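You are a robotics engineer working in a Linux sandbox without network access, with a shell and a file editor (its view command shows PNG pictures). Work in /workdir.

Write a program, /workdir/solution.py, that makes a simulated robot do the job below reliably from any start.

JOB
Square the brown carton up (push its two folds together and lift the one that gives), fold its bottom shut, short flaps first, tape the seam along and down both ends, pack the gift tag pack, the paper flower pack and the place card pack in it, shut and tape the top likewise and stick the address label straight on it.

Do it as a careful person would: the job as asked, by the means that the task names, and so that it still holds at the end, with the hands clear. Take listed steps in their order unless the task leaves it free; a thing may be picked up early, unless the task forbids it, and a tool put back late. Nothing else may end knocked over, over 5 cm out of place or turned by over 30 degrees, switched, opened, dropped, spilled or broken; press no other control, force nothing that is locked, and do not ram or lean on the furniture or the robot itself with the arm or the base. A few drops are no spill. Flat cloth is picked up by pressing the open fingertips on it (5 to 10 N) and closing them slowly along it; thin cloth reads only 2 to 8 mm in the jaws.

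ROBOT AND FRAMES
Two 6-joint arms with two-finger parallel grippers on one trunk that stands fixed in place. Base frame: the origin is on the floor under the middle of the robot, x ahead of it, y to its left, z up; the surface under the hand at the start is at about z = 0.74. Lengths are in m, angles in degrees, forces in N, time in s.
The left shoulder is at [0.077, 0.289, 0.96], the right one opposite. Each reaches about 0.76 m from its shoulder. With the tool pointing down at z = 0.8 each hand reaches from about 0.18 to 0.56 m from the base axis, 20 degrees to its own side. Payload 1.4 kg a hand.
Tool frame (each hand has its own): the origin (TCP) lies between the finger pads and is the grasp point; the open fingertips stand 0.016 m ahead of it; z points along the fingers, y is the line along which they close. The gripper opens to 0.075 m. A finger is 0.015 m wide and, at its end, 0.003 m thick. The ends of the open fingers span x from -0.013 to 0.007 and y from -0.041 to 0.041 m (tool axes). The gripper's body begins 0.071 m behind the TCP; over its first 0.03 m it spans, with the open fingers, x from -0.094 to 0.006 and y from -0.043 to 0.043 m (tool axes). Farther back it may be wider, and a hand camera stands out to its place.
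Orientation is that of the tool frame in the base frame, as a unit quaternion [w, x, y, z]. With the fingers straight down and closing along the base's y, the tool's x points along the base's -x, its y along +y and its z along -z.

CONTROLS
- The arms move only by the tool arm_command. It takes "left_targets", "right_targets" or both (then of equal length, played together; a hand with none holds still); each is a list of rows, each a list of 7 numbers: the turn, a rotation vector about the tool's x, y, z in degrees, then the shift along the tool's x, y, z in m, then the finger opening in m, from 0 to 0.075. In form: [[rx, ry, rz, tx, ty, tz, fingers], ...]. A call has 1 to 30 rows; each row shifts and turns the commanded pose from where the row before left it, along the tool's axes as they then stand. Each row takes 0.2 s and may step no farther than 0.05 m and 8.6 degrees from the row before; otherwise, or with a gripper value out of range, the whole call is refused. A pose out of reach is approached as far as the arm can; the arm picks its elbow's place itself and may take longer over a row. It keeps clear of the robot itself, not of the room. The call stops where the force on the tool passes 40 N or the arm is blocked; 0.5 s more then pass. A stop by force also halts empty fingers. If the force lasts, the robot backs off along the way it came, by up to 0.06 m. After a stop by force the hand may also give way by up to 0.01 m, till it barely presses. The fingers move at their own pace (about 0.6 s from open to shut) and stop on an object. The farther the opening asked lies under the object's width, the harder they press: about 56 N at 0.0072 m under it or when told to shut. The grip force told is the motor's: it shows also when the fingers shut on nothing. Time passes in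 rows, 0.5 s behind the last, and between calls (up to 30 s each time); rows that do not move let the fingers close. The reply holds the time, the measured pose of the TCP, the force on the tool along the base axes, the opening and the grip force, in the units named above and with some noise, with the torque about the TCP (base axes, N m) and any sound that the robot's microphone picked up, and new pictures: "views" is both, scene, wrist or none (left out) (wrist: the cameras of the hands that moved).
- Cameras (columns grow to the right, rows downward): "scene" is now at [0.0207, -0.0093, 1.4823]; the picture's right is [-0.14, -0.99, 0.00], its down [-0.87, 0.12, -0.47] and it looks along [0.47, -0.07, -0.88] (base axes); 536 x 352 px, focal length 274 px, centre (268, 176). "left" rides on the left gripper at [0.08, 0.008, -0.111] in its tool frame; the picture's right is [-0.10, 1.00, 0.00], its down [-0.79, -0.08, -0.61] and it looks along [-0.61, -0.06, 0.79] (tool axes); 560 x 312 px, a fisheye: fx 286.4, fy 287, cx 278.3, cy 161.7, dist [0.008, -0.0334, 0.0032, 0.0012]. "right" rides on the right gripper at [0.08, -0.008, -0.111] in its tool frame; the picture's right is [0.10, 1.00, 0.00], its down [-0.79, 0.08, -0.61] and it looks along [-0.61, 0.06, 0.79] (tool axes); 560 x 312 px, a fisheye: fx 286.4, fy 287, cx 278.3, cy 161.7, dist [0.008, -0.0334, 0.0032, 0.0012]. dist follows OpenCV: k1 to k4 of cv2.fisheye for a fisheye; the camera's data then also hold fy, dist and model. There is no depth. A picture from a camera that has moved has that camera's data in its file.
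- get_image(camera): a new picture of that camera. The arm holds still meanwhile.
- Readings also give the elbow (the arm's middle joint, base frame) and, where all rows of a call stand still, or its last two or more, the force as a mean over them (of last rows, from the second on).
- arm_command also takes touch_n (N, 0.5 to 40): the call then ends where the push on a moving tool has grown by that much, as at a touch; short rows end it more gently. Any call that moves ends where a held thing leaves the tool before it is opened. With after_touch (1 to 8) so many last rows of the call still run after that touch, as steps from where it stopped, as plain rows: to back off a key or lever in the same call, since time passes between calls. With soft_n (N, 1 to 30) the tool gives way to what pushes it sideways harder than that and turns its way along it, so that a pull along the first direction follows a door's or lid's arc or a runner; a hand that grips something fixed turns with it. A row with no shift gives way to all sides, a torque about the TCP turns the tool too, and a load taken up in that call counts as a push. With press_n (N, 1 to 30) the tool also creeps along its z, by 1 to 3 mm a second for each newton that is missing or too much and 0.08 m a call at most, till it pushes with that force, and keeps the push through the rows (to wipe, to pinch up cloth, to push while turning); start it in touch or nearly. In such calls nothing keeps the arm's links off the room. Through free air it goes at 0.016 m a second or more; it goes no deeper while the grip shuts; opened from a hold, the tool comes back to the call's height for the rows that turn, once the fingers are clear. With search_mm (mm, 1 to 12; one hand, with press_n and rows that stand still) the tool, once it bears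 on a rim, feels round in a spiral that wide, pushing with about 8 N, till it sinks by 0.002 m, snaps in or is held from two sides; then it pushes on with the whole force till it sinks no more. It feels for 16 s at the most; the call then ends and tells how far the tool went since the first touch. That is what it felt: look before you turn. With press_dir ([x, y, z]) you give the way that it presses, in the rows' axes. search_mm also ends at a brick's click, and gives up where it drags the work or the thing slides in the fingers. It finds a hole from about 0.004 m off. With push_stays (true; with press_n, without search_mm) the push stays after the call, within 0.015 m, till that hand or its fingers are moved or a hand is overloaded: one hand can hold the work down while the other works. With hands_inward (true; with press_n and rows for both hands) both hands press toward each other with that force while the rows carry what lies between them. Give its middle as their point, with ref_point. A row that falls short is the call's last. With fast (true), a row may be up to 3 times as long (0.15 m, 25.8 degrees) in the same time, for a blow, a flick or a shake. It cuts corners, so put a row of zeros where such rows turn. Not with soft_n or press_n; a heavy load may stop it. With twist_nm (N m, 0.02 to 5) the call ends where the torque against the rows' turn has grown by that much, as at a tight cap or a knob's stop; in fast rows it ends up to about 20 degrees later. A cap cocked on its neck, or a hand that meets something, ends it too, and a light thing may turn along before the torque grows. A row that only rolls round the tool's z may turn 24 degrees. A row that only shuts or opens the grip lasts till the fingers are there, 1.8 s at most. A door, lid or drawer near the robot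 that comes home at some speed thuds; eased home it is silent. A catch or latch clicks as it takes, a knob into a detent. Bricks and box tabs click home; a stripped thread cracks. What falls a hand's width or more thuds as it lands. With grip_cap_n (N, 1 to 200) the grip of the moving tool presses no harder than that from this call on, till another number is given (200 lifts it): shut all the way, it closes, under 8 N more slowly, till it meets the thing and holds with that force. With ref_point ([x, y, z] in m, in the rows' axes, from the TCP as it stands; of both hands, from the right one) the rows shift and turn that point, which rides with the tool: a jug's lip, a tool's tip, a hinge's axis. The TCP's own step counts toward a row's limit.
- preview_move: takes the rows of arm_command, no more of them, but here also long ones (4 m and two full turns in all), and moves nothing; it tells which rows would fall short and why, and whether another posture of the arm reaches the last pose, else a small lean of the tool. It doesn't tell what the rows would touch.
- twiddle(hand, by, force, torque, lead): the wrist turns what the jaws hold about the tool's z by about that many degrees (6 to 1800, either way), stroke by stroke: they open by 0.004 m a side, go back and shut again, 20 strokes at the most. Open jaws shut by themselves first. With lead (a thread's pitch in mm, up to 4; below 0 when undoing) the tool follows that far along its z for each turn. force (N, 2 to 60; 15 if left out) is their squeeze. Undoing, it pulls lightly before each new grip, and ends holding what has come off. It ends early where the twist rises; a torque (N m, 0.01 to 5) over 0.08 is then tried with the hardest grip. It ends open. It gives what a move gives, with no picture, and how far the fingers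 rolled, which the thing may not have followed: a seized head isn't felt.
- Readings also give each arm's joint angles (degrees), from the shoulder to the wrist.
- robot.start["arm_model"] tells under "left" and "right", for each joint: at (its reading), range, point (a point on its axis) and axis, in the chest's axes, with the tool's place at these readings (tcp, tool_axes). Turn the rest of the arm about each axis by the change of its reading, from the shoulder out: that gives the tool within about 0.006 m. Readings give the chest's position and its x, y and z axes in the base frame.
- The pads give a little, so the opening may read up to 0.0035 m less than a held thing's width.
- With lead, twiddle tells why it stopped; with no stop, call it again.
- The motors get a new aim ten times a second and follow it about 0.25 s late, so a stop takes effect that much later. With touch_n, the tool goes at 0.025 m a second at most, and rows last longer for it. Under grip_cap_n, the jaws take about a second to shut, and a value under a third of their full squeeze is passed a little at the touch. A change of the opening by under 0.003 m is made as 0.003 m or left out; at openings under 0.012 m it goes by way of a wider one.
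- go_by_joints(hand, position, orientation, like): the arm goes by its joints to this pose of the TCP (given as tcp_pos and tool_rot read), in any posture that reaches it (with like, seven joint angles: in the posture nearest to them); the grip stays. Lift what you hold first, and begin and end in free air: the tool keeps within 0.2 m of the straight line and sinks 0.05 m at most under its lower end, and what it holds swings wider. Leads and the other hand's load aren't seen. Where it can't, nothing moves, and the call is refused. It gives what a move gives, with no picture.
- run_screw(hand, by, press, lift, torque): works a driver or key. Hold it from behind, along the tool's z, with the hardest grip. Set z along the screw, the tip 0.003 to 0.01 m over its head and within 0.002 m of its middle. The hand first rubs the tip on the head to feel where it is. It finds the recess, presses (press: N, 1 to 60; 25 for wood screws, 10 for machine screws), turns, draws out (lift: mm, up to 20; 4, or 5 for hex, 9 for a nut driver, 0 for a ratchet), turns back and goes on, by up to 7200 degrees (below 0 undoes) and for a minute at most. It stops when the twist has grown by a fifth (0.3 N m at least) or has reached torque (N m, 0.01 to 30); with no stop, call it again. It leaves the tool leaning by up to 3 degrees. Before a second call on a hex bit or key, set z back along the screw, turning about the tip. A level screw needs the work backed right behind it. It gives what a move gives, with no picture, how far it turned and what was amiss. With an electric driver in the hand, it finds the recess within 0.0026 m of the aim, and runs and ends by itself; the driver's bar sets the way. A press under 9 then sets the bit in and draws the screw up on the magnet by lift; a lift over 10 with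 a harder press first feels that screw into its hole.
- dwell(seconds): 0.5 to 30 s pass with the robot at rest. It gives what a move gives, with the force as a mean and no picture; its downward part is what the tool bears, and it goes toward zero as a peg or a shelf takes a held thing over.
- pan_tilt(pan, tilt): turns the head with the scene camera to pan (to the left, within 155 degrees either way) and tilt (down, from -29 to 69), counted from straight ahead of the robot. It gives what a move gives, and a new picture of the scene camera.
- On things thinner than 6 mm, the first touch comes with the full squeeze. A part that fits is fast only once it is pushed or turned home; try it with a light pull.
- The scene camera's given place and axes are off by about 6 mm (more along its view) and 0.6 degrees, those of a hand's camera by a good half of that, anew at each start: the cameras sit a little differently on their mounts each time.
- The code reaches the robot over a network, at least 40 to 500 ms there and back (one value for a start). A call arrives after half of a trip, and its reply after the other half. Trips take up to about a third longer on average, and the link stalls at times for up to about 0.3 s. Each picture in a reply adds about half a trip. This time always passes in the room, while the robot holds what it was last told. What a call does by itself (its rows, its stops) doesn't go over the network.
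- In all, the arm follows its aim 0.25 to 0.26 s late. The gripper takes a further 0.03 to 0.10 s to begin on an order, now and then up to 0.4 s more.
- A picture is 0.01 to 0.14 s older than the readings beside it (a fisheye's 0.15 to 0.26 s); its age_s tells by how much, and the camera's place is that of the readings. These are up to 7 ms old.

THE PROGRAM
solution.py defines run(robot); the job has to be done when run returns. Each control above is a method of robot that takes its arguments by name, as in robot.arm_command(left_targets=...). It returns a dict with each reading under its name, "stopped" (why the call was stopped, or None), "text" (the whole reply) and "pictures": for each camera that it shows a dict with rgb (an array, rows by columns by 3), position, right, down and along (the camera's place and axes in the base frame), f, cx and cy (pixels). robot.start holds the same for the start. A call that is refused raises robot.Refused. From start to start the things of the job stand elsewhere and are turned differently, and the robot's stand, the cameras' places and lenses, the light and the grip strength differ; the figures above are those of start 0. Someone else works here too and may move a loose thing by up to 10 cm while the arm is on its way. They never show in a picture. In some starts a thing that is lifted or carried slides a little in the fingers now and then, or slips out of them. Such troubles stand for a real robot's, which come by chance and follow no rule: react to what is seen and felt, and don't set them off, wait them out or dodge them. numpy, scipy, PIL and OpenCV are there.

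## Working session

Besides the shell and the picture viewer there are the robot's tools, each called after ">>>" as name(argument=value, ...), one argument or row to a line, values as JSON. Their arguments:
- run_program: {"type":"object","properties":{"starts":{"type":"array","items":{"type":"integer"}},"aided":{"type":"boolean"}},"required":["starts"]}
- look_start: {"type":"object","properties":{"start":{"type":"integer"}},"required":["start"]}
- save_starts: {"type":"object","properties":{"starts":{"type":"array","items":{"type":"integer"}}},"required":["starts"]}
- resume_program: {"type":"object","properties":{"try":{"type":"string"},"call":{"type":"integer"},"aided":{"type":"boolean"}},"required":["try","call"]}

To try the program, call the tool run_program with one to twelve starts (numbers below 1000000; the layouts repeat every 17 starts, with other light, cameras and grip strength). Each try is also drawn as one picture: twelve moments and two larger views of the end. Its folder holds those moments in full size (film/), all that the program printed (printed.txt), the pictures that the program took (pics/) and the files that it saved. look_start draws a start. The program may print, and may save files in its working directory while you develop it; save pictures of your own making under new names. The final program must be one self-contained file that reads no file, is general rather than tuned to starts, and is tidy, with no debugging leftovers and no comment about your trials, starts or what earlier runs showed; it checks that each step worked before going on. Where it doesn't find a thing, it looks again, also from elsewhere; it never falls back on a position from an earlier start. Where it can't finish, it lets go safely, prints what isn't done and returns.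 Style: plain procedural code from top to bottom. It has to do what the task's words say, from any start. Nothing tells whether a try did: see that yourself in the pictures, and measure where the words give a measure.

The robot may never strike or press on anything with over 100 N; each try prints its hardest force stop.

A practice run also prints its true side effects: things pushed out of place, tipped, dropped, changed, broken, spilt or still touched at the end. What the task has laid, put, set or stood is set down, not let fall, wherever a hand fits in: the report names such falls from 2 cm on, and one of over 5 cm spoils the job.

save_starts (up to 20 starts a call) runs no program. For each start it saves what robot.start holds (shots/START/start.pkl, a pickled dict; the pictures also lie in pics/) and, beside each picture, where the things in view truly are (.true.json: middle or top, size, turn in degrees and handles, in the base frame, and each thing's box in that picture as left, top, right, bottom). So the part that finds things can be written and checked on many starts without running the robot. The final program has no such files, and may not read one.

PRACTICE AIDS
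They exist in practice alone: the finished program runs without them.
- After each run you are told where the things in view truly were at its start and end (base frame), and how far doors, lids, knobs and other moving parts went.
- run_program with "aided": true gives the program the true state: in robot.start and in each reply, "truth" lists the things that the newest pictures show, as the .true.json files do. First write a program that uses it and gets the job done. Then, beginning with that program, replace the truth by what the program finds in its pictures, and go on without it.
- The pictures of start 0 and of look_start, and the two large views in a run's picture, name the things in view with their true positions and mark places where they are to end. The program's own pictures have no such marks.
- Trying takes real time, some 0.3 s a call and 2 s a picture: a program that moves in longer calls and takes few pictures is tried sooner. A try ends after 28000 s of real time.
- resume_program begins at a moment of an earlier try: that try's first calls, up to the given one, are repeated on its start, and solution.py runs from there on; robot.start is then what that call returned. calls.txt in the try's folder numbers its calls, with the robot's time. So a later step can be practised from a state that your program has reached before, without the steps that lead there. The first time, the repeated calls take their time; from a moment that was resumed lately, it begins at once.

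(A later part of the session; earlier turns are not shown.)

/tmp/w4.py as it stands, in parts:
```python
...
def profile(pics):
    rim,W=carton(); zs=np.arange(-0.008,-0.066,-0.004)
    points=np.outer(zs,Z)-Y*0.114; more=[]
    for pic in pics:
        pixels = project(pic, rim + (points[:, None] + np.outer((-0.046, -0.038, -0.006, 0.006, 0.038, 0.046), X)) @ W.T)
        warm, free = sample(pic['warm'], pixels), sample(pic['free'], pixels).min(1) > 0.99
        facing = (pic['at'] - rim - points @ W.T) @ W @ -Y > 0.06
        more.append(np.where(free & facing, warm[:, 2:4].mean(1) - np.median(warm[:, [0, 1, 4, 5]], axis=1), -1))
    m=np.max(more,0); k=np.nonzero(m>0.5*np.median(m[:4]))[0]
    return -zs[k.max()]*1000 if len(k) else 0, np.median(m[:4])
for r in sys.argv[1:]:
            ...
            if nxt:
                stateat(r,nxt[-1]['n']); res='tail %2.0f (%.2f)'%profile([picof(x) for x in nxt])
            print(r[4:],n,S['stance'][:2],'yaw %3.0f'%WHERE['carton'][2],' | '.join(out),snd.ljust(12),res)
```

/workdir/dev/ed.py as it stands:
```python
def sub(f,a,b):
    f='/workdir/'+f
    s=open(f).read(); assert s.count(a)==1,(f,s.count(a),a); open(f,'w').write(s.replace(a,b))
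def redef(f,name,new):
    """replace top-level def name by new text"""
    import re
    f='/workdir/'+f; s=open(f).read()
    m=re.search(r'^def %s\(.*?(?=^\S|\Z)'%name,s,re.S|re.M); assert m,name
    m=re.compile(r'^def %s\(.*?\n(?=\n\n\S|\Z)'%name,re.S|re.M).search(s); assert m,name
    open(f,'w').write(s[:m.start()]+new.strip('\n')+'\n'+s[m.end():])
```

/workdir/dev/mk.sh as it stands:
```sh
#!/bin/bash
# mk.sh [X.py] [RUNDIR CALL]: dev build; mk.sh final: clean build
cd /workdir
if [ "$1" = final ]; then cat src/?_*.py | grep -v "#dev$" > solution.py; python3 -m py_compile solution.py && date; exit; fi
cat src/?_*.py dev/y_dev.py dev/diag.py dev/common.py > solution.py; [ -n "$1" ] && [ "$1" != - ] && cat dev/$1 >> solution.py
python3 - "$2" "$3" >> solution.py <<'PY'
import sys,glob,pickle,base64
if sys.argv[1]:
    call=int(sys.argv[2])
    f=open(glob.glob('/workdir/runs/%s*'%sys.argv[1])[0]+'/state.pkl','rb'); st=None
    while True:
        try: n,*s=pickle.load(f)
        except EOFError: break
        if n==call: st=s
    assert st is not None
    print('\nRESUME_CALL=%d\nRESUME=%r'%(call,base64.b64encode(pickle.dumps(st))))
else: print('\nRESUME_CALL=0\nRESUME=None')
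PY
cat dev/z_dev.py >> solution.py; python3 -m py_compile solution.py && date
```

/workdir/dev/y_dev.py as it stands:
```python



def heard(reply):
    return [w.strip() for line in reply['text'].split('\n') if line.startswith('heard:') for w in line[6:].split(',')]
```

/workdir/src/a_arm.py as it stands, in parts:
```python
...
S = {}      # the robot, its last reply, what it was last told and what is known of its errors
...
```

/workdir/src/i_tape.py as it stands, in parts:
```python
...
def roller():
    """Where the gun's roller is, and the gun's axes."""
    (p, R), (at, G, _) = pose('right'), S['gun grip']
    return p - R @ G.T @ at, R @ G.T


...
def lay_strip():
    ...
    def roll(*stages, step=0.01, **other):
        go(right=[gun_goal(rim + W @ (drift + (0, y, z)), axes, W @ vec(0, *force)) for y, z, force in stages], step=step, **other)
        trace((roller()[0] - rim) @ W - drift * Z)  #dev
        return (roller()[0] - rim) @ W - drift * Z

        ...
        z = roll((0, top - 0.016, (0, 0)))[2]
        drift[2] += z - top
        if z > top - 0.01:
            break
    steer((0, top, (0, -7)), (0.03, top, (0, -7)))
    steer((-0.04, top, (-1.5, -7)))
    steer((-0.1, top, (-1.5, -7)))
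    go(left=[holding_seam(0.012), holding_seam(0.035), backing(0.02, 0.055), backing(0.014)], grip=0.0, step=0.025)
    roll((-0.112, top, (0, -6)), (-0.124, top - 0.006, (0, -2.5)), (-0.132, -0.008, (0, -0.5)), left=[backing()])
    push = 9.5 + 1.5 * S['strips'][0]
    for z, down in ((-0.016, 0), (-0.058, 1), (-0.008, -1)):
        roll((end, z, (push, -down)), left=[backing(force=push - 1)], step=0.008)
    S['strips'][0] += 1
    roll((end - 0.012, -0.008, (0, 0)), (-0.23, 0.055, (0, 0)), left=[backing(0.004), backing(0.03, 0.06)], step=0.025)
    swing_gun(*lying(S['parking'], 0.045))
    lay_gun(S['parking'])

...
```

```bash
cd /workdir; sed -e 's/return -zs\[k.max()\]\*1000 if len(k) else 0, np.median(m\[:4\])/return (str((m[5:]*100).round().astype(int)),)/' -e "s/res='tail %2.0f (%.2f)'/res='%s'/" -e "s/,' | '.join(out),snd/,out[1][:18],snd/" /tmp/w4.py > /tmp/w5.py; python3 /tmp/w5.py 100_start102 100_start103 100_start105 100_start106 100_start108 100_start111 100_start112 100_start116
```

```text
start102 139 on yaw   6 rel   -7 -194   71 r r - s      [  35   31   33   29   36   20 -100 -100 -100 -100]
start102 196 on yaw   7 rel  -12 -189   71 r r - s      [  28   29   29   31   29   25 -100 -100 -100 -100]
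start102 348 up yaw  -1 rel   10 -189   72 r rsr rsr s  [  53   55   51   50   46 -100 -100 -100 -100 -100]
start102 396 up yaw   5 rel    5 -194   73 r rsr rsr s  [  38   50   54   54   50 -100 -100 -100 -100 -100]
start103 145 on yaw   5 rel  -10 -192   75 r r - s      [  40   43   40   41   43   36 -100 -100 -100 -100]
start103 202 on yaw   7 rel  -14 -188   74 r r - s      [  41   41   41   42   43   42   42   43 -100 -100]
start103 373 up yaw  -1 rel    3 -188   72 r rsr rsr s  [  55   53   54   52   55   55   53 -100 -100 -100]
start103 421 up yaw   4 rel    3 -193   73 r rsr rsr s  [  45   50   49   47   48 -100 -100 -100 -100 -100]
start105 145 on yaw   5 rel  -10 -193   73 r r - s      [  39   46   43   46 -100 -100 -100 -100 -100 -100]
start105 215 on yaw   8 rel  -10 -187   74 r r - s      [  30   33   34   42   34 -100 -100 -100 -100 -100]
start105 390 up yaw   0 rel    9 -185   73 r rsr rsr s  [48 50 54 45 40 51 50 53 57 63]
start105 441 up yaw   3 rel   10 -193   75 r rsr rsr s  [40 44 49 52 45 60 56 48 50 59]
start106 138 on yaw   4 rel  -10 -192   71 r r - s      [  37   37   36   38 -100 -100 -100 -100 -100 -100]
start106 195 on yaw   5 rel  -13 -187   71 r r r s      [55 55 55 55 55 55 54 55 40  9]
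start106 228 on yaw   8 rel  -13 -186   69 r - - s      [  24   28   25   25   32   27   27 -100 -100 -100]
start106 389 up yaw  -2 rel    6 -186   71 r rsr rsr s  [  50   55   52   50 -100 -100 -100 -100 -100 -100]
start106 437 up yaw   3 rel    7 -192   73 r rsr rsr s  [  37   45   49   46 -100 -100 -100 -100 -100 -100]
start108 137 on yaw   6 rel   -5 -195   73 r r r s      [  34   33   40   36   39   36 -100 -100 -100 -100]
start108 194 on yaw   7 rel  -10 -188   72 r r r s      [  33   29   36   36   31   34 -100 -100 -100 -100]
start108 398 up yaw  -3 rel    9 -188   72 r rsr rsr s  [  48   45   53   41 -100 -100 -100 -100 -100 -100]
start108 446 up yaw   2 rel    7 -195   71 r rsr rsr s  [  39   44   46   53 -100 -100 -100 -100 -100 -100]
start111 145 on yaw   2 rel   -3 -192   73 r r r s      [  37   38   40   36   42   38 -100 -100 -100 -100]
start111 193 on yaw   8 rel   -6 -190   73 r r r s      [  28   26   31   29   27   28   30   23    8 -100]
start111 354 up yaw   1 rel   -5 -191   72 r rsr rsr s  [  45   46   48   43   49   47   48   54 -100 -100]
start111 402 up yaw   5 rel   -7 -191   72 r rsr rsr s  [  44   52   46   48   44   51   45 -100 -100 -100]
start112 146 on yaw   6 rel  -11 -193   72 r r - rs     [52 54 51 51 52 51 50 31  4 -1]
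start112 197 on yaw   7 rel  -12 -187   71 r r - s      [53 50 50 49 49 49 47 32  5  1]
start112 377 up yaw  -3 rel    4 -186   72 r rsr rsr s  [  52   52   50   48 -100 -100 -100 -100 -100 -100]
start112 425 up yaw  -0 rel    7 -191   74 r rsr rsr s  [42 42 56 49 49 48 52 56 50 55]
start116 145 on yaw   3 rel   -4 -192   74 r r r s      [  45   42   41   47   45 -100 -100 -100 -100 -100]
start116 202 on yaw   6 rel   -4 -190   73 r r r s      [41 50 46 47 54 49 40 20  5  2]
start116 370 up yaw   0 rel   13 -190   77 r rsr rsr s  [  42   50   50   51 -100 -100 -100 -100 -100 -100]
start116 418 up yaw   7 rel    7 -191   77 r rsr rsr s  [  41   48   49   48   39 -100 -100 -100 -100 -100]
```

```bash
cd /workdir; python3 - <<'E'
exec(open('dev/ed.py').read())
sub('src/i_tape.py',"""    roll((-0.112, top, (0, -6)),""","""    # The empty carton yields sideways under the roller. Each further strip goes down the wall a little to one side.
    drift[0] += 0.01 * ((S['stance'] == 'on its flaps') + (0, 1, -1, 0)[S['strips'][0]])
    roll((-0.112, top, (0, -6)),""")
E
cat src/j_pack.py
```

```text
# ---------------------------------------------------------------- packing

FLOOR = 0.008
# Per pack: its place across the carton, its turn, how far the hand leans away from the wall, and the height that it lies on.
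# All of them stay near the middle, where the short flaps pass over them.
BERTHS = {'gift tag pack': (0.036, 90, 16, FLOOR),
          'paper flower pack': (-0.025, 90, -6, FLOOR),
          'place card pack': (-0.022, 0, 0, FLOOR + 0.034)}


def pack_goal(name, v, up=0.0):
    """The right hand's goal at a pack; v is where the pack lies, turned as the hand is."""
    return flat(v, TABLE + PACKS[name][1][2] - 0.003 + up), rot(Z, v[2]) @ DOWN, []


def best_grip(name, v):
    """How well the right hand takes a pack at a place, and with which turn against it."""
    return max((ease('right', pack_goal(name, v + (0, 0, half), 0.012), 0.07, [name]), half) for half in (0, 180))


def slide(name):
    """Slides a pack under the left fingertips to where the right hand can take it."""
    def worth(to):
        corners = np.vstack([placed(SHAPES[name], start + (to - start) * t)[0][1] for t in np.linspace(0.2, 1, 9)])
        room = min(outside(corners, box).min() for other in ROOM if other != name for box in ROOM[other])
        return min(12, best_grip(name, to)[0]) + 400 * min(0, room - 0.012) - 15 * np.linalg.norm(to - start)

    def handiness(R):
        eases = [ease('left', tip(flat(v, z), R), opening, [name])
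                 for v, z, opening in ((over, 0.85, 0.075), (start, 0.78, 0.02), (to, 0.78, 0.02))]
        return min(15, *eases) - 10 * abs(R[0, 2]) + 15 * R[1, 2]
    start, top = WHERE[name], TABLE + PACKS[name][1][2]
    over = start + X * max(0, 0.24 - start[0])
    nearest = max(0.26, S['table edge'] + 0.018)
    to = max((vec(x, y, start[2]) for x in np.arange(nearest, 0.47, 0.02) for y in np.arange(-0.08, 0.15, 0.01)), key=worth)
    R = max((rot(X, -aside) @ rot(Y, -lean) @ rot(Z, heading) @ DOWN
             for aside in (0, 18, 35) for lean in range(-36, 25, 12) for heading in range(-180, 180, 30)), key=handiness)
    travel(right=AWAY['right'])
    if reach_over('left', name, tip(flat(over, top + 0.075), R)):
        fingers('left', 0.02)
        drag('left', R, flat(WHERE[name], top), flat(to, top))
        note(name, to)
    travel(left=AWAY['left'])


def holds_pack():
    return 0.04 < gap('right') < 0.064


def take_pack(name, half):
    """Tells whether the right hand has taken the pack up."""
    def goal(up):
        return pack_goal(name, WHERE[name] + (0, 0, half), up)
    travel(left=AWAY['left'])
    if not reach_over('right', name, goal(0.08)):
        return False
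    go(right=[goal(0.035), goal(0.008), goal(0)], grip=0.072, step=0.02)
    fingers('right', 0.0, hold=4, squeeze=8)
    if not holds_pack():
        fingers('right', 0.075)
    go(right=[goal(0.05)], step=0.02)
    if holds_pack():
        S['held']['right'] = name
        del ROOM[name]
    return holds_pack()


def set_back(name):
    """Sets the pack in the right hand down where it was taken from."""
    v = WHERE[name] + (0, 0, best_grip(name, WHERE[name])[1])
    travel(right=pack_goal(name, v, 0.05))
    go(right=[pack_goal(name, v, 0.01), pack_goal(name, v)], step=0.014)
    let_go('right', 0.072)
    note(name, WHERE[name])
    go(right=[pack_goal(name, v, 0.08)])


def in_berth(name, up, part=1.0, lean=1.0):
    """The right hand's goal at a pack's place in the carton, or with a part of its way from the middle and of its lean."""
    (rim, W), (x, heading, angle, level) = carton(), BERTHS[name]
    z = TABLE + level + (PACKS[name][1][2] - 0.003) * cos(angle * lean) + 0.028 * sin(abs(angle * lean)) + up
    return flat(rim + W @ X * x * (part if heading else 1), z), W @ rot(Y, -angle * lean) @ rot(Z, -heading) @ DOWN, []


def over_carton(name):
    (rim, W), (x, heading, _, _) = carton(), BERTHS[name]
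    return flat(rim + W @ X * (0 if heading else x), TABLE + 0.173 + PACKS[name][1][2]), W @ rot(Y, -15) @ rot(Z, -heading) @ DOWN, []


def put_in(name):
    """Sets the pack in the right hand down in the carton."""
    level = BERTHS[name][3]
    travel(right=over_carton(name))
    go(right=[in_berth(name, 0.075 - level, 0.3, 0.7), in_berth(name, 0.012)], step=0.025)
    go(right=[in_berth(name, 0)], step=0.008)
    print('set %.0f' % (1000 * (pose('right')[0] - in_berth(name, 0)[0])[2]), end=' ')  #dev
    if not holds_pack():
        raise Trouble('the %s has left the fingers' % name)
    del WHERE[name]
    let_go('right', 0.066)
    p, R, _ = in_berth(name, 0)
    go(right=[(p - 0.031 * R[:, 2], R, []), in_berth(name, 0.08 - level, 0.3, 0.7), over_carton(name)], step=0.025)


def in_carton(v):
    return outside(flat(v, 0.79), ROOM['carton'][0]) < 0


def find_slipped(name):
    """Looks for a pack that has left the fingers: in the carton, where it may stay, and then on the table."""
    v, sure = sight(model_of(name, BERTHS[name][3]), look_from('right', over_carton(name)), WHERE['carton'][:3], 0.08, every_turn(name))
    if not (sure and in_carton(v)):
        find_again(name)
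        v = WHERE[name]
    if in_carton(v):
        del WHERE[name]
        ROOM.pop(name, None)


def pack(name):
    if name in WHERE and name not in ROOM:
        find_slipped(name)
    for needed in (2, 2, -1, -4, -7, -7, -7, -7):
        if name not in WHERE:
            return
        well, half = best_grip(name, WHERE[name])
        if well < needed:
            slide(name)
        elif take_pack(name, half):
            put_in(name)
            packed(name)  #dev
    raise Trouble('the %s cannot be taken' % name)


# ---------------------------------------------------------------- the label

def pinching(heading, slope):
    """The left hand's axes when it holds the label by one end, and that points toward a heading."""
    return rot(Z, heading) @ rot(Y, slope) @ rot(Z, S['skew']) @ frame(X, Y)


def at_feeder(back, up=0.0):
    v = WHERE['feeder']
    return tip(flat(v, 0.815 + up) - rot(Z, v[2]) @ X * (0.068 + back), pinching(v[2], 30))


def white_share(pics, middle, axes, half):
    """How much of a level patch the pictures show white."""
    points = middle + (np.stack(np.meshgrid(*[np.linspace(-1, 1, 9)] * 2, [0]), -1).reshape(-1, 3) * (*half, 0)) @ axes.T
    return max(np.mean(sample(colour_map(pic, 'white'), project(pic, points)) > 0) for pic in pics)


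def take_label():
    for _ in range(4):
        for S['skew'] in (0, -10, -20, -30):
            if leeway(ik('left', *at_feeder(0)[:2])) > 12:
                break
        views = viewpoints('left', flat(WHERE['feeder'], 0.81), 0.2, 0.28, 40)
        view = views[np.linalg.norm(views - ik('left', *at_feeder(0.05, 0.03)[:2]), axis=1).argmin()]
        if reach_over('left', 'feeder', (*fk('left', view), [])):
            travel(grip=0.03, left=at_feeder(0.052, 0.03))
            go(left=[at_feeder(0)], step=0.015)
            fingers('left', 0.0)
            S['held']['left'] = 'label'
            go(left=[at_feeder(0.02, 0.01), at_feeder(0.05, 0.04)], step=0.01)
            go(left=[at_feeder(0.06, 0.09)], step=0.02)
            return
    raise Trouble('the label cannot be taken')


def label_back():
    travel(left=at_feeder(0.03, 0.05))
    go(left=[at_feeder(0, 0.02), at_feeder(0, 0.003)], step=0.01)
    let_go('left', 0.02)
    go(left=[at_feeder(0.052, 0.03)], step=0.015)


def label_shows():
    pics = watch()
    rim, W = carton()
    print('label %.2f' % white_share(pics, rim + W @ vec(-0.031, 0, 0.003), W, (0.022, 0.04)), end=' ')  #dev
    return white_share(pics, rim + W @ vec(-0.031, 0, 0.003), W, (0.022, 0.04)) > 0.4


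def stick_label():
    """Lays the label on the near half of the top, its free end first, and presses it on."""
    def holder(y, up):
        rim, W = carton()
        return tip(rim + W @ vec(-0.031, y, 0.004 + up), pinching(WHERE['carton'][2] - 90, 20))

    def presser(y, up, down=0.0):
        rim, W = carton()
        return tip(rim + W @ vec(-0.031, y, 0.004 + up), W @ rot(X, 8) @ rot(Z, -90) @ DOWN, -Z * down)

    def dabs(*places):
        go(right=[goal for y in places for goal in (presser(y, 0.008), presser(y, 0, 1), presser(y, 0, 6), presser(y, 0.008))], step=0.012)
    if not S['held']['left'] and not label_shows():
        take_label()
    approach(lambda h: presser(-0.1, 0.05), grip=0.036, hands=['right'])
    laying = S['held']['left']
    if laying:
        travel(left=holder(0.03, 0.075))
        feeder = rot(Z, WHERE['feeder'][2])
        if white_share([look('scene')], flat(WHERE['feeder'], 0.815) - feeder @ X * 0.022, feeder, (0.025, 0.02)) > 0.4:
            let_go('left', 0.03)
            raise Trouble('the label has stayed on the feeder')
        go(left=[holder(0.03, 0.032), holder(0.0335, 0.016), holder(0.035, 0.006)], step=0.008)
    go(right=[presser(-0.04, 0.025)], step=0.02)
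    S['held']['left'] = None
    dabs(-0.04, -0.02)
    go(right=[presser(0, 0.008), presser(0, 0, 1), presser(0, 0, 6)], step=0.012)
    if laying:
        fingers('left', 0.012)
        go(left=[holder(0.065, 0.006), holder(0.1, 0.03), holder(0.17, 0.06)], step=0.01)
    go(right=[presser(0, 0.008)], step=0.012)
    dabs(0.02, 0.04)
    go(right=[presser(0.02, 0.06)], step=0.02)
    if not label_shows():
        raise Trouble('the label does not show on the carton')
```

```bash
cd /workdir; cat src/h_fold.py src/f_survey.py
```

```text
# ---------------------------------------------------------------- squaring the carton and folding its flaps

def squaring_place():
    """The nearest place where both hands can work on the flat carton. It lies well to the right: a later move that way would skew it."""
    v = WHERE['flat carton']
    return vec(np.clip(v[0], 0.41, 0.44), min(v[1], -0.245), np.clip(v[2], -4, 4))


def find_flat_carton():
    travel(**{h: (flat(WHERE['flat carton'], 0.92) + vec(-0.07, SIDE[h] * 0.3, 0), rot(Y, -20) @ DOWN, []) for h in HANDS})
    if not locate('flat carton', look('scene'), WHERE['flat carton'], 0.13, np.arange(-36, 37, 6)):
        find_again('flat carton')
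        note('flat carton', np.r_[WHERE['flat carton'][:2], wrap(WHERE['flat carton'][2], 180)])


def line_up():
    """Slides the flat carton under two fingertips to where it can be squared."""
    def goal(h, v, up, down=0.0, pull=NOTHING):
        s = SIDE[h]
        return tip(flat(v, 0.751 - 0.002 * s + up) + rot(Z, v[2]) @ Y * s * 0.12, rot(X, -s * 20) @ rot(Y, lean) @ DOWN, pull - Z * down)
    for _ in range(4):
        v, wanted = WHERE['flat carton'], squaring_place()
        if np.all(np.abs(wanted - v) < (0.02, 0.02, 6)):
            return
        lean = 8 if wanted[0] > v[0] + 0.01 else -12
        travel(grip=0.0, **{h: goal(h, v, 0.05) for h in HANDS})
        if not has_moved('flat carton', model_of('flat carton')):
            pull = {h: 3 * unit(goal(h, wanted, 0)[0] - goal(h, v, 0)[0]) for h in HANDS}
            both(goal, [(v, 0.016)], step=0.018)
            both(goal, [(v, 0), (v, 0, 4), (v, 0, 8)], step=0.008)
            go(**{h: [goal(h, v + (wanted - v) * t, 0, 8, pull[h]) for t in (0.1, 0.4, 0.7, 1)] for h in HANDS}, step=0.012)
            both(goal, [(wanted, 0), (wanted, 0.05)], step=0.02)
            note('flat carton', wanted)
        find_flat_carton()
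    raise Trouble('the flat carton does not slide')


def flex(height, push):
    """Pushes the folds together and lifts the right one half way, once. Tells whether it gave.

    A flat carton gives only to a push along the plane between its layers. So the left fingers' corner rests on the table,
    and the right fingers' corner is set at this height above it."""
    corner = {h: vec(0.006, -SIDE[h] * 0.003, 0.016) for h in HANDS}
    level = dict.fromkeys(HANDS, TABLE)
    v = WHERE['flat carton']
    W = rot(Z, v[2])

    def goal(h, out, up=None, angle=2.0, force=0.0):
        s = SIDE[h]
        R = W @ rot(X, -s * 22) @ rot(Y, -20) @ DOWN
        if h == 'left':
            y, z = 0.185 + max(out, 0.006), 0.002 if up is None else up
        else:
            y, z = -0.035 - 0.15 * cos(angle) - out, 0.15 * (sin(angle) - sin(2)) + (height if up is None else up)
        at = flat(v, level[h] + z) + W @ Y * (y - s * 0.0003 * force)
        return at - R @ corner[h], R, [(W @ vec(0, -s * force, -0.12 * force * (s > 0)), corner[h])]

    def place(h):
        return pose(h)[0] + pose(h)[1] @ corner[h]

    def span():
        return np.linalg.norm(place('left') - place('right'))
    travel(grip=0.0, **{h: goal(h, 0.014, 0.045) for h in HANDS})
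    if has_moved('flat carton', model_of('flat carton')):
        return False
    both(goal, [(0.014, 0.014)], step=0.016)
    both(goal, [(0.014, -0.005)], step=0.0065)
    S['level'] = {h: place(h)[2] + 0.28 * (place(h)[2] - TABLE + 0.005) - 0.0022 for h in HANDS}
    level.update(S['level'])
    both(goal, [(0.014, 0.012), (0.007, 0.012), (0.007,)], step=0.007)
    level['right'] += S['level']['right'] + height - place('right')[2]
    both(goal, [(-0.008,), (-0.008, None, 2, 5)], step=0.005)
    gave = False
    if span() > 0.353:
        both(goal, [(-0.006, None, *w) for w in ((2, push), (8, push), (14, push - 2), (22, 12), (32, 8), (46, 5))], step=0.01)
        gave = 0.33 < span() < 0.355
        if gave:
            call('dwell', seconds=3)
        both(goal, [(-0.006, None, angle, 4) for angle in (32, 18, 6)], step=0.016)
    pushed = (place('left') - flat(v)) @ W @ Y - 0.185
    both(goal, [(0.016, 0.013), (0.016, 0.05)], step=0.016)
    note('flat carton', v + flat(W @ Y * pushed))
    return gave


def ease_creases():
    for height, push in ((0.0105, 19), (0.009, 22), (0.0105, 22), (0.012, 22), (0.0105, 24), (0.0075, 24)):
        find_flat_carton()
        line_up()
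        if flex(height, push):
            S['stance'] = 'lying'
            note_carton(np.r_[WHERE['flat carton'], -82, np.zeros(8)])
            del ROOM['flat carton']
            return
    raise Trouble('neither fold of the carton gives')


def square():
    """Pushes the folds together, lifts the right one and folds it well over, since it springs back."""
    def at(y, z):
        v = WHERE['carton']
        return flat(v, z) + rot(Z, v[2]) @ Y * (0.106 - 0.075 * sin(v[3]) + y)

    def hand(y, z, lean, fy=0, fz=0):
        W = rot(Z, WHERE['carton'][2])
        return tip(at(y, z), W @ rot(X, lean) @ rot(Y, -20) @ DOWN, W @ vec(0, fy, fz))

    def lifter(angle, lean, fy, fz, shift=0.0, deep=0.012):
        return hand(shift - 0.213 - 0.152 * cos(angle) + deep * sin(lean) - 0.004 * cos(lean),
                    0.744 + 0.152 * sin(angle) - deep * cos(lean) - 0.004 * sin(lean), lean, fy, fz)
    if WHERE['carton'][3] > -7:
        return
    approach(lambda h: hand(0.018, 0.79, -20) if h == 'left' else hand(-0.385, 0.79, 3))
    shift = np.clip(WHERE['flat carton'][1] + 0.125 - at(0, 0)[1], -0.055, 0)
    for shear in (-65, -45, -25, 0):
        foresee('lying', np.r_[at(shift * (shear > -30) - 0.111 + 0.075 * sin(shear), 0)[:2], WHERE['carton'][2], shear, np.zeros(8)])
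    left, right = (S['level'][h] + 0.003 for h in HANDS)
    go(left=[hand(0.018, left + 0.01, -20)], right=[hand(-0.385, right + 0.01, 3)], step=0.02)
    go(left=[hand(0.016, left + 0.001, -20), hand(0.005, left, -20, -3, -3), hand(0.005, left, -20, -12, -6)],
       right=[hand(-0.383, right + 0.001, 3), hand(-0.374, right + 0.001, 3, 3), hand(-0.367, right + 0.001, 3, 14, -1)], step=0.007)
    go(left=[hand(0.005, left + up, -20, fy, fz) for up, fy, fz in ((0, -12, -6), (0, -10, -6), (0.001, -6, -4), (0.002, -3, -2),
                                                                    (0.004, -2, 0), (0.009, -2, 0), (0.017, -2, 0))],
       right=[lifter(9, 3, 14, -1, deep=0.008)] + [lifter(*w, -1) for w in ((16, 3, 12), (30, 0, 8), (45, -5, 4), (60, -15, 3),
                                                                             (72, -22, 3), (84, -30, 3))], step=0.012)
    go(left=[hand(0.005 + shift, 0.76, -25, -3), hand(0.007 + shift, 0.756, -35, -1)],
       right=[lifter(84, -30, 2, -1, shift), lifter(98, -40, 3, -8, shift)], step=0.012)
    go(left=[hand(0.02 + shift, 0.82, -25), hand(0.06 + shift, 0.89, -25), hand(0.215 + shift, 0.94, -25)])
    go(right=[lifter(angle, -35, 1, -4, shift) for angle in (115, 128, 138)], step=0.012)
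    call('dwell', seconds=11)
    go(right=[lifter(angle, -30, 0, -1, shift) for angle in (120, 105, 90)]
       + [hand(-0.25 + shift, 0.91, -25), hand(-0.3 + shift, 0.94, -10)], step=0.015)
    watch()
    if WHERE['carton'][3] < -7:
        raise Trouble('the carton does not stay square')


def stand_up():
    """Pinches the upper flap that faces the robot and stands the carton on its far end, at the working spot."""
    def pinch(hinge, heading, slope, back=0.0):
        F = rot(Z, heading) @ rot(Y, slope)
        z = F @ rot(Z, -10) @ X
        return hinge - F[:, 0] * (0.052 + back), frame(z, np.cross(-F[:, 2], z)), []

    def before(h, lower, back):
        W = rot(Z, WHERE['carton'][2])
        return pinch(flat(WHERE['carton'], 0.894) - W @ (X * HEIGHT / 2 + lower * vec(0.012, 0, 0.022)), WHERE['carton'][2], 35, back)

    def tipped(angle, slope, lift=0.0, back=0.0):
        edge = S['spot'] + vec(-0.075, 0, TABLE + lift)
        return pinch(edge + rot(Y, angle) @ vec(-HEIGHT - (0.004 if taped else FLAP), 0, 0.15), 0, slope, back)
    if S['stance'] != 'lying':
        return
    taped = len(WHERE['carton']) == 8
    S['spot'] = working_spot(-0.21, 0.2) if taped else working_spot()
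    if not 0.385 < WHERE['carton'][0] < 0.5:
        slide_to_spot()
    travel(left=AWAY['left'])
    approach(before, 0.3, 0.07, grip=0.07, hands=['right'])
    go(right=[before('right', 1, 0.04), before('right', 1, 0)], step=0.02)
    go(right=[before('right', 0, 0)], grip=0.0, hold=3, step=0.01)
    if gap('right') < 0.001:
        raise Trouble('the flap is not in the fingers')
    foresee('lying', np.r_[S['spot'][:2] - (0.06, 0), 0, WHERE['carton'][3:]])
    foresee('upright' if taped else 'on its flaps', np.r_[S['spot'][:2], 0, WHERE['carton'][3:]])
    aloft = flat(WHERE['carton'], 0.94 if taped else 0.978) - X * 0.02
    go(right=[pinch(aloft, WHERE['carton'][2], 62), tipped(68, 75, 0.028)], step=0.016)
    go(right=[tipped(68, 75), tipped(78, 76), tipped(90, 76)], step=0.012)
    fingers('right', 0.05)
    go(right=[tipped(90, 65, back=0.055)], step=0.02)
    watch()
    if S['stance'] == 'lying':
        raise Trouble('the carton does not stand')


RAMPS = {'left': rot(X, -45) @ rot(Y, -35) @ rot(Z, -90) @ DOWN, 'right': rot(X, 46) @ rot(Y, -4) @ DOWN}


def spread_long_flaps():
    """Bends the long flaps outward, out of the short ones' way, by pressing the fingers' slopes on their edges."""
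    def goal(h, angle, out=0, down=0, up=0.0):
        (rim, W), s = carton(), SIDE[h]
        return tip(rim + W @ vec(-s * (0.051 + FLAP * sin(angle)), s * 0.02, FLAP * cos(angle) - 0.012 + up),
                   W @ RAMPS[h], W @ vec(-s * out, 0, -down))
    if WHERE['carton'][LONG].max() < -6:
        return
    approach(goal, 0, 0, 0, 0.045)
    foresee_flaps(LONG, -12)
    both(goal, [(0, 0, 0, 0.005), (0, 1, 1), (10, 2.5, 5), (20, 3, 6), (28, 3, 6)], step=0.008, hold=10)
    both(goal, [(10,), (0,), (0, 0, 0, 0.05)], step=0.015)
    watch()
    if WHERE['carton'][LONG].max() > 1:
        raise Trouble('a long flap leans inward')


def spread_short_flaps():
    """Bends the short flaps outward, out of the hand's way."""
    def goal(h, angle, out=0, down=0, up=0.0):
        (rim, W), s = carton(), SIDE[h]
        return tip(rim + W @ vec(0, s * (0.087 + FLAP * sin(angle)), FLAP * cos(angle) - 0.02 + up),
                   W @ rot(X, -s * 45) @ rot(Z, -s * 90) @ DOWN, W @ vec(0, s * out, -down))
    if WHERE['carton'][SHORT].max() < -12:
        return
    approach(goal, 0, 0, 0, 0.05)
    foresee_flaps(SHORT, -24)
    both(goal, [(0, 0, 0, 0.005), (0, 1, 1), (10, 2, 3), (25, 2, 4), (45, 2, 4)], step=0.01, hold=10)
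    both(goal, [(20,), (0,), (0, 0, 0, 0.05)], step=0.02)
    watch()
    if WHERE['carton'][SHORT].max() > -5:
        raise Trouble('a short flap stays in the way')


def fold_short_flaps():
    """Folds the short flaps far into the carton and holds them there, so that they spring back to about level."""
    def goal(h, angle, radius=0.058, out=0.0, force=0.0):
        (rim, W), s = carton(), SIDE[h]
        return tip(rim + W @ (vec(0, s * 0.108, -0.004) + rot(X, s * angle) @ vec(0, s * (0.004 + out), radius)),
                   W @ rot(Y, -12) @ rot(X, -s * np.interp(angle, (0, 90, 150), (48, 37, 26))) @ rot(Z, -s * 90) @ DOWN,
                   W @ rot(X, s * angle) @ Y * -s * force)
    approach(goal, 0, 0.11, 0.06)
    foresee_flaps(SHORT, 88)
    both(goal, [(0, 0.045, 0.06), (0, 0.05, 0.03)], step=0.02)
    both(goal, [(0, 0.05)] + [(angle, 0.058, 0, 3.5) for angle in range(15, 151, 15)], step=0.01)
    call('dwell', seconds=6)
    depth = carton()[0][2] - max(fingertips(h)[2] for h in HANDS)
    print('depth %.3f' % depth, end=' ')  #dev
    both(goal, [(110,), (90,), (70,), (50,), (20, 0.1, 0.03)], step=0.015)
    watch()
    if depth < 0.02 or WHERE['carton'][SHORT].min() < 55:
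        raise Trouble('a short flap does not fold')


def fold_long_flaps():
    """Folds the long flaps shut and holds them there. They spring back to about 50 degrees."""
    def goal(h, angle, inward=0, down=0, up=0.0):
        (rim, W), s = carton(), SIDE[h]
        angle = min(0, WHERE['carton'][LONG][HANDS.index(h)]) if angle is None else angle
        u = FLAP * sin(angle) - 0.025
        v = max(FLAP * cos(angle) - 0.008, u * cos(angle) / max(sin(angle), 1e-3) + 0.003)
        return tip(rim + W @ vec(s * (FLAP - u), s * 0.035, v + up), W @ RAMPS[h], W @ vec(-s * inward, 0, -down))
    approach(goal, None, 0, 0, 0.035)
    foresee_flaps(LONG, 52)
    both(goal, [(None, 0, 0, 0.005), (None, 1, 1), (10, 2.5, 6), (20, 3, 8)], step=0.008)
    both(goal, [(32, 3, 8), (45, 2, 7), (60, 1, 7), (75, 0.5, 7), (90, 0, 8)], step=0.01)
    call('dwell', seconds=8)
    height = max(fingertips(h)[2] for h in HANDS) - carton()[0][2]
    print('height %.3f' % height, end=' ')  #dev
    both(goal, [(75,), (60,), (50,), (45, 0, 0, 0.04)], step=0.015)
    watch()
    if height > 0.018 or WHERE['carton'][LONG].min() < 30:
        raise Trouble('a long flap does not fold')


def open_up():
    straighten(20)
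    spread_long_flaps()
    spread_short_flaps()


def fold_shut():
    straighten(20)
    if WHERE['carton'][LONG].max() < 35:
        spread_long_flaps()
        fold_short_flaps()
    fold_long_flaps()
    S['strips'] = [0, 0]


# ---------------------------------------------------------------- getting to know the room and the robot's errors

CAMERA = vec(0.08, 0, -0.111)
HEAD = (-15, 60)


def viewpoints(h, target, near, far, lean=55):
    """Sets of joint angles, clear of everything, from which the hand's camera has the target in view."""
    azimuth, tilt, distance, roll = np.random.default_rng(0).uniform((0, 0, near, 0), (360, lean, far, 360), (4000, 4)).T
    sights = rot(Z, azimuth) @ rot(Y, tilt) @ rot(Z, roll) @ DOWN
    tools = sights @ rot(Y, 22)
    q = [ik(h, p, R) for p, R in zip(target - sights[:, :, 2] * distance[:, None] - tools @ CAMERA, tools)]
    q = np.array([angles for angles in q if leeway(angles) > 6] + [JOINT_LOW])
    q = q[:-1][((room_gap(h, q) > 0.05) & (arm_gap({h: q, OTHER[h]: joints(OTHER[h])}) > 0.07))[:-1]]
    if len(q) == 0:
        raise Trouble('no place for the hand to look from')
    return q


def varied(q, start, count):
    """Some of these postures, as unlike each other as can be, in an order that makes short ways."""
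    weights, chosen, order = (1.5, 1.5, 1, 1, 1, 0.6), [q[0]], [start]
    while len(chosen) < min(count, len(q)):
        chosen.append(q[np.linalg.norm((q[:, None] - np.array(chosen)) * weights, axis=2).min(1).argmax()])
    while chosen:
        order.append(chosen.pop(int(np.argmin([np.linalg.norm(order[-1] - angles) for angles in chosen]))))
    return order[1:]


def look_from(h, goal):
    travel(grip=0.075, **{h: goal})
    fingers(h, 0.075, hold=0)
    return look(h)


def look_round(h, target, count):
    """Pictures of a target with the hand's camera, from several sides."""
    for q in varied(viewpoints(h, target, 0.3, 0.42), joints(h), count):
        yield look_from(h, (*fk(h, q), []))


def look_along(h, target, way):
    """A near picture of a target with the hand's camera, taken about in that direction."""
    views = viewpoints(h, target, 0.2, 0.36, 70)
    p, R = fk(h, views)
    sights = target - p - R @ CAMERA
    distances = np.linalg.norm(sights, axis=1)
    best = np.argmax(sights @ way / distances - distances - 0.002 * np.linalg.norm(views - joints(h), axis=1))
    return look_from(h, (p[best], R[best], []))


def turn_head(pan, tilt):
    return develop('scene', call('pan_tilt', pan=pan, tilt=tilt))


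def carton_edges(pic, guess, least):
    """Points on the flat carton's outline, in its own frame, with the normals and pixels of their edges in the picture."""
    def model(v):
        return placed([(colour, (c - Z * TABLE) @ turn(vec(*v[4:], 0)).T + Z * (TABLE + v[3])) for colour, c in SHAPES['flat carton']], v)
    v, _ = search(pic, model, np.r_[guess, 0, 0, 0], 0.07, (-12, -8, -4, 0, 4, 8, 12))
    v, share = fit([pic], model, v, (0.02, 0.02, 4, 0.025, 5, 5), (24, 16, 12, 8, 5, 3, 3))
    weights, normals, pixels, _ = outline(pic, model(v), 3)
    good = np.abs(misses(pic, model(v), (weights, normals, pixels))) < (1.5 if share > least else 0)
    return weights[good] @ np.vstack([c for _, c in SHAPES['flat carton']]), normals[good], pixels[good]


def solve_errors(pics):
    """The errors of the arms and of the cameras' mounts that make all pictures of the flat carton agree.

    Where the hands begin, their readings are taken to be right within a few millimetres."""
    first = {h: joints(h, S['robot'].start) for h in HANDS}
    usual = np.r_[[0, 0.8, 0, 0, 0, 0, 0, 0, 0, 0, -0.8] * 2, np.zeros(18), WHERE['flat carton']]
    spread = np.r_[[0.5, 0.6, 0.6, 2.5, 1.3, 3.5, 14, 7, 6, 0.35, 0.6] * 2, [0.25, 0.25, 0.15, 2.2, 2.2, 2.2] * 2,
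                   0.45, 0.45, 0.2, 2.5, 2.5, 12, 0.03, 0.03, 3]

    def unpack(x):
        x = usual + x * spread
        return dict(zip(HANDS, x[:22].reshape(2, 11))), dict(zip(HANDS + ('scene',), x[22:40].reshape(3, 6))), x[40:]

    def corrected(errors, mount):
        return [{**pic, **camera_pose(pic, errors, mount[pic['camera']])} for pic in pics]

    def residuals(x):
        errors, mount, v = unpack(x)
        return np.concatenate([(fk(h, first[h], errors[h])[0] - fk(h, first[h], AS_READ)[0]) / (0.0025, 0.0035, 0.003) for h in HANDS]
                              + [((project(pic, points @ rot(Z, v[2]).T + flat(v)) - pixels) * normals).sum(1)
                                 for pic, (points, normals, pixels) in zip(corrected(errors, mount), edges)])
    x = np.zeros(len(spread))
    for least in (0.55, 0.45, 0.45):
        errors, mount, v = unpack(x)
        edges = [carton_edges(pic, v, least) for pic in corrected(errors, mount)]
        trust = np.repeat([0.015 if pic['camera'] in HANDS else 0.2 for pic in pics], [len(e[0]) for e in edges])
        for scale in (30, 10, 3, 2, 2):
            r = residuals(x)
            J = np.column_stack([residuals(x + d) - r for d in np.eye(len(x)) * 0.01]) * 100
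            w = np.r_[np.ones(6), trust / (1 + (r[6:] / scale) ** 2)]
            x -= np.linalg.solve(J.T @ (J * w[:, None]) + np.eye(len(x)), J.T @ (w * r) + x)
        used = [pic['camera'] for pic, e in zip(pics, edges) if len(e[0]) > 40]
        if len(used) == len(pics):
            break
    S['seen'] = ('calibration', used.count('left'), used.count('right'), round(float(np.median(np.abs(r))), 2))  #dev
    if min(used.count(h) for h in HANDS) < 3 or 'scene' not in used or np.median(np.abs(r)) > 1.3:
        raise Trouble('the pictures of the carton do not agree')
    S['errors'], S['mount'], v = unpack(x)
    note('flat carton', v)
    aim_as_told()


def note_surroundings():
    """The leaflet, other things and a wall stand behind and beside the work; the hands keep out of there."""
    far, edge = max(0.58, WHERE['flat carton'][0] + 0.21), WHERE['feeder'][1] - 0.08
    ROOM['beyond'] = [(vec(far + 0.14, edge - 0.3, 0.835), rot(Y, 23), vec(0.09, 0.3, 0.19)),
                      (vec(WHERE['feeder'][0] + 0.35, 0.3, TABLE), np.eye(3), vec(0.2, 0.3, 0.09)),
                      (vec(0.4, min(-0.77, lying(WHERE['gun'])[0][1] - 0.3) - 0.1, 1), np.eye(3), vec(1, 0.1, 1))]


def look_over():
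    """Looks the table over, from several head poses if need be."""
    WHERE.clear()
    ROOM.clear()
    ROOM['beyond'] = [(vec(0.45, 0, TABLE), np.eye(3), vec(0.3, 0.7, 0.08)), (vec(0.4, -0.87, 1), np.eye(3), vec(1, 0.1, 1))]
    travel(**AWAY)
    locate('flat carton', turn_head(*HEAD), USUAL_AREA['flat carton'], 0.35, every_turn('flat carton'))
    S['colours'].clear()
    survey(develop('scene', S['reply']))
    for head in ((5, 66), (-35, 56), (-15, 48)):
        if len(WHERE) < len(USUAL_AREA):
            survey(turn_head(*head))
            survey(turn_head(*HEAD))
    for name in ('flat carton', 'gun', 'feeder'):
        if name not in WHERE:
            raise Trouble('the %s is not found' % name)
    note_surroundings()


def calibrate():
    """Finds the things, then learns from pictures of the flat carton how far the arms and cameras are off."""
    look_over()
    pics = []
    for h in HANDS:
        pics += look_round(h, flat(WHERE['flat carton'], TABLE), 6 + 2 * S['attempt'])
        travel(**{h: AWAY[h]})
    if has_moved('flat carton', model_of('flat carton')):
        raise Trouble('the flat carton has moved')
    solve_errors(pics + [develop('scene', S['reply'])])
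    survey(develop('scene', S['reply']))


def find_again(name, hands=HANDS):
    """Takes the hands out of the way and looks for a thing all over the table: with the head, then with their cameras."""
    guess = WHERE.get(name, USUAL_AREA[name])
    travel(**{h: AWAY[h] for h in hands})
    if locate(name, look('scene'), guess, 0.35, every_turn(name)):
        return
    found = any(locate(name, turn_head(*head), guess, 0.35, every_turn(name)) for head in ((-40, 56), (10, 64)))
    turn_head(*HEAD)
    for h in hands:
        found = found or any(locate(name, pic, guess, 0.25, every_turn(name)) for pic in look_round(h, flat(guess, TABLE), 4))
        travel(**{h: AWAY[h]})
    if not found:
        raise Trouble('the %s is not found' % name)


def find_packs():
    for name in PACKS:
        if name not in WHERE:
            find_again(name)
    S['table edge'] = min(WHERE['flat carton'][0] - 0.12, *(WHERE[name][0] - 0.035 for name in PACKS))


def reach_over(h, name, hover):
    """Brings a hand over a thing and finds that with the hand's camera. Tells whether it is still about where it was."""
    before = WHERE[name]
    if locate(name, look_from(h, hover), before, 0.11, np.arange(-36, 37, 12)):
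        return np.all(np.abs(WHERE[name] - before) < (0.025, 0.025, 20))
    find_again(name, [h])
    stayed = np.all(np.abs(WHERE[name] - before) < (0.008, 0.008, 8))
    if stayed:
        travel(**{h: hover})
    return stayed
```

```bash
cd /workdir; dev/mk.sh -
```

```text
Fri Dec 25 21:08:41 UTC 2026
```

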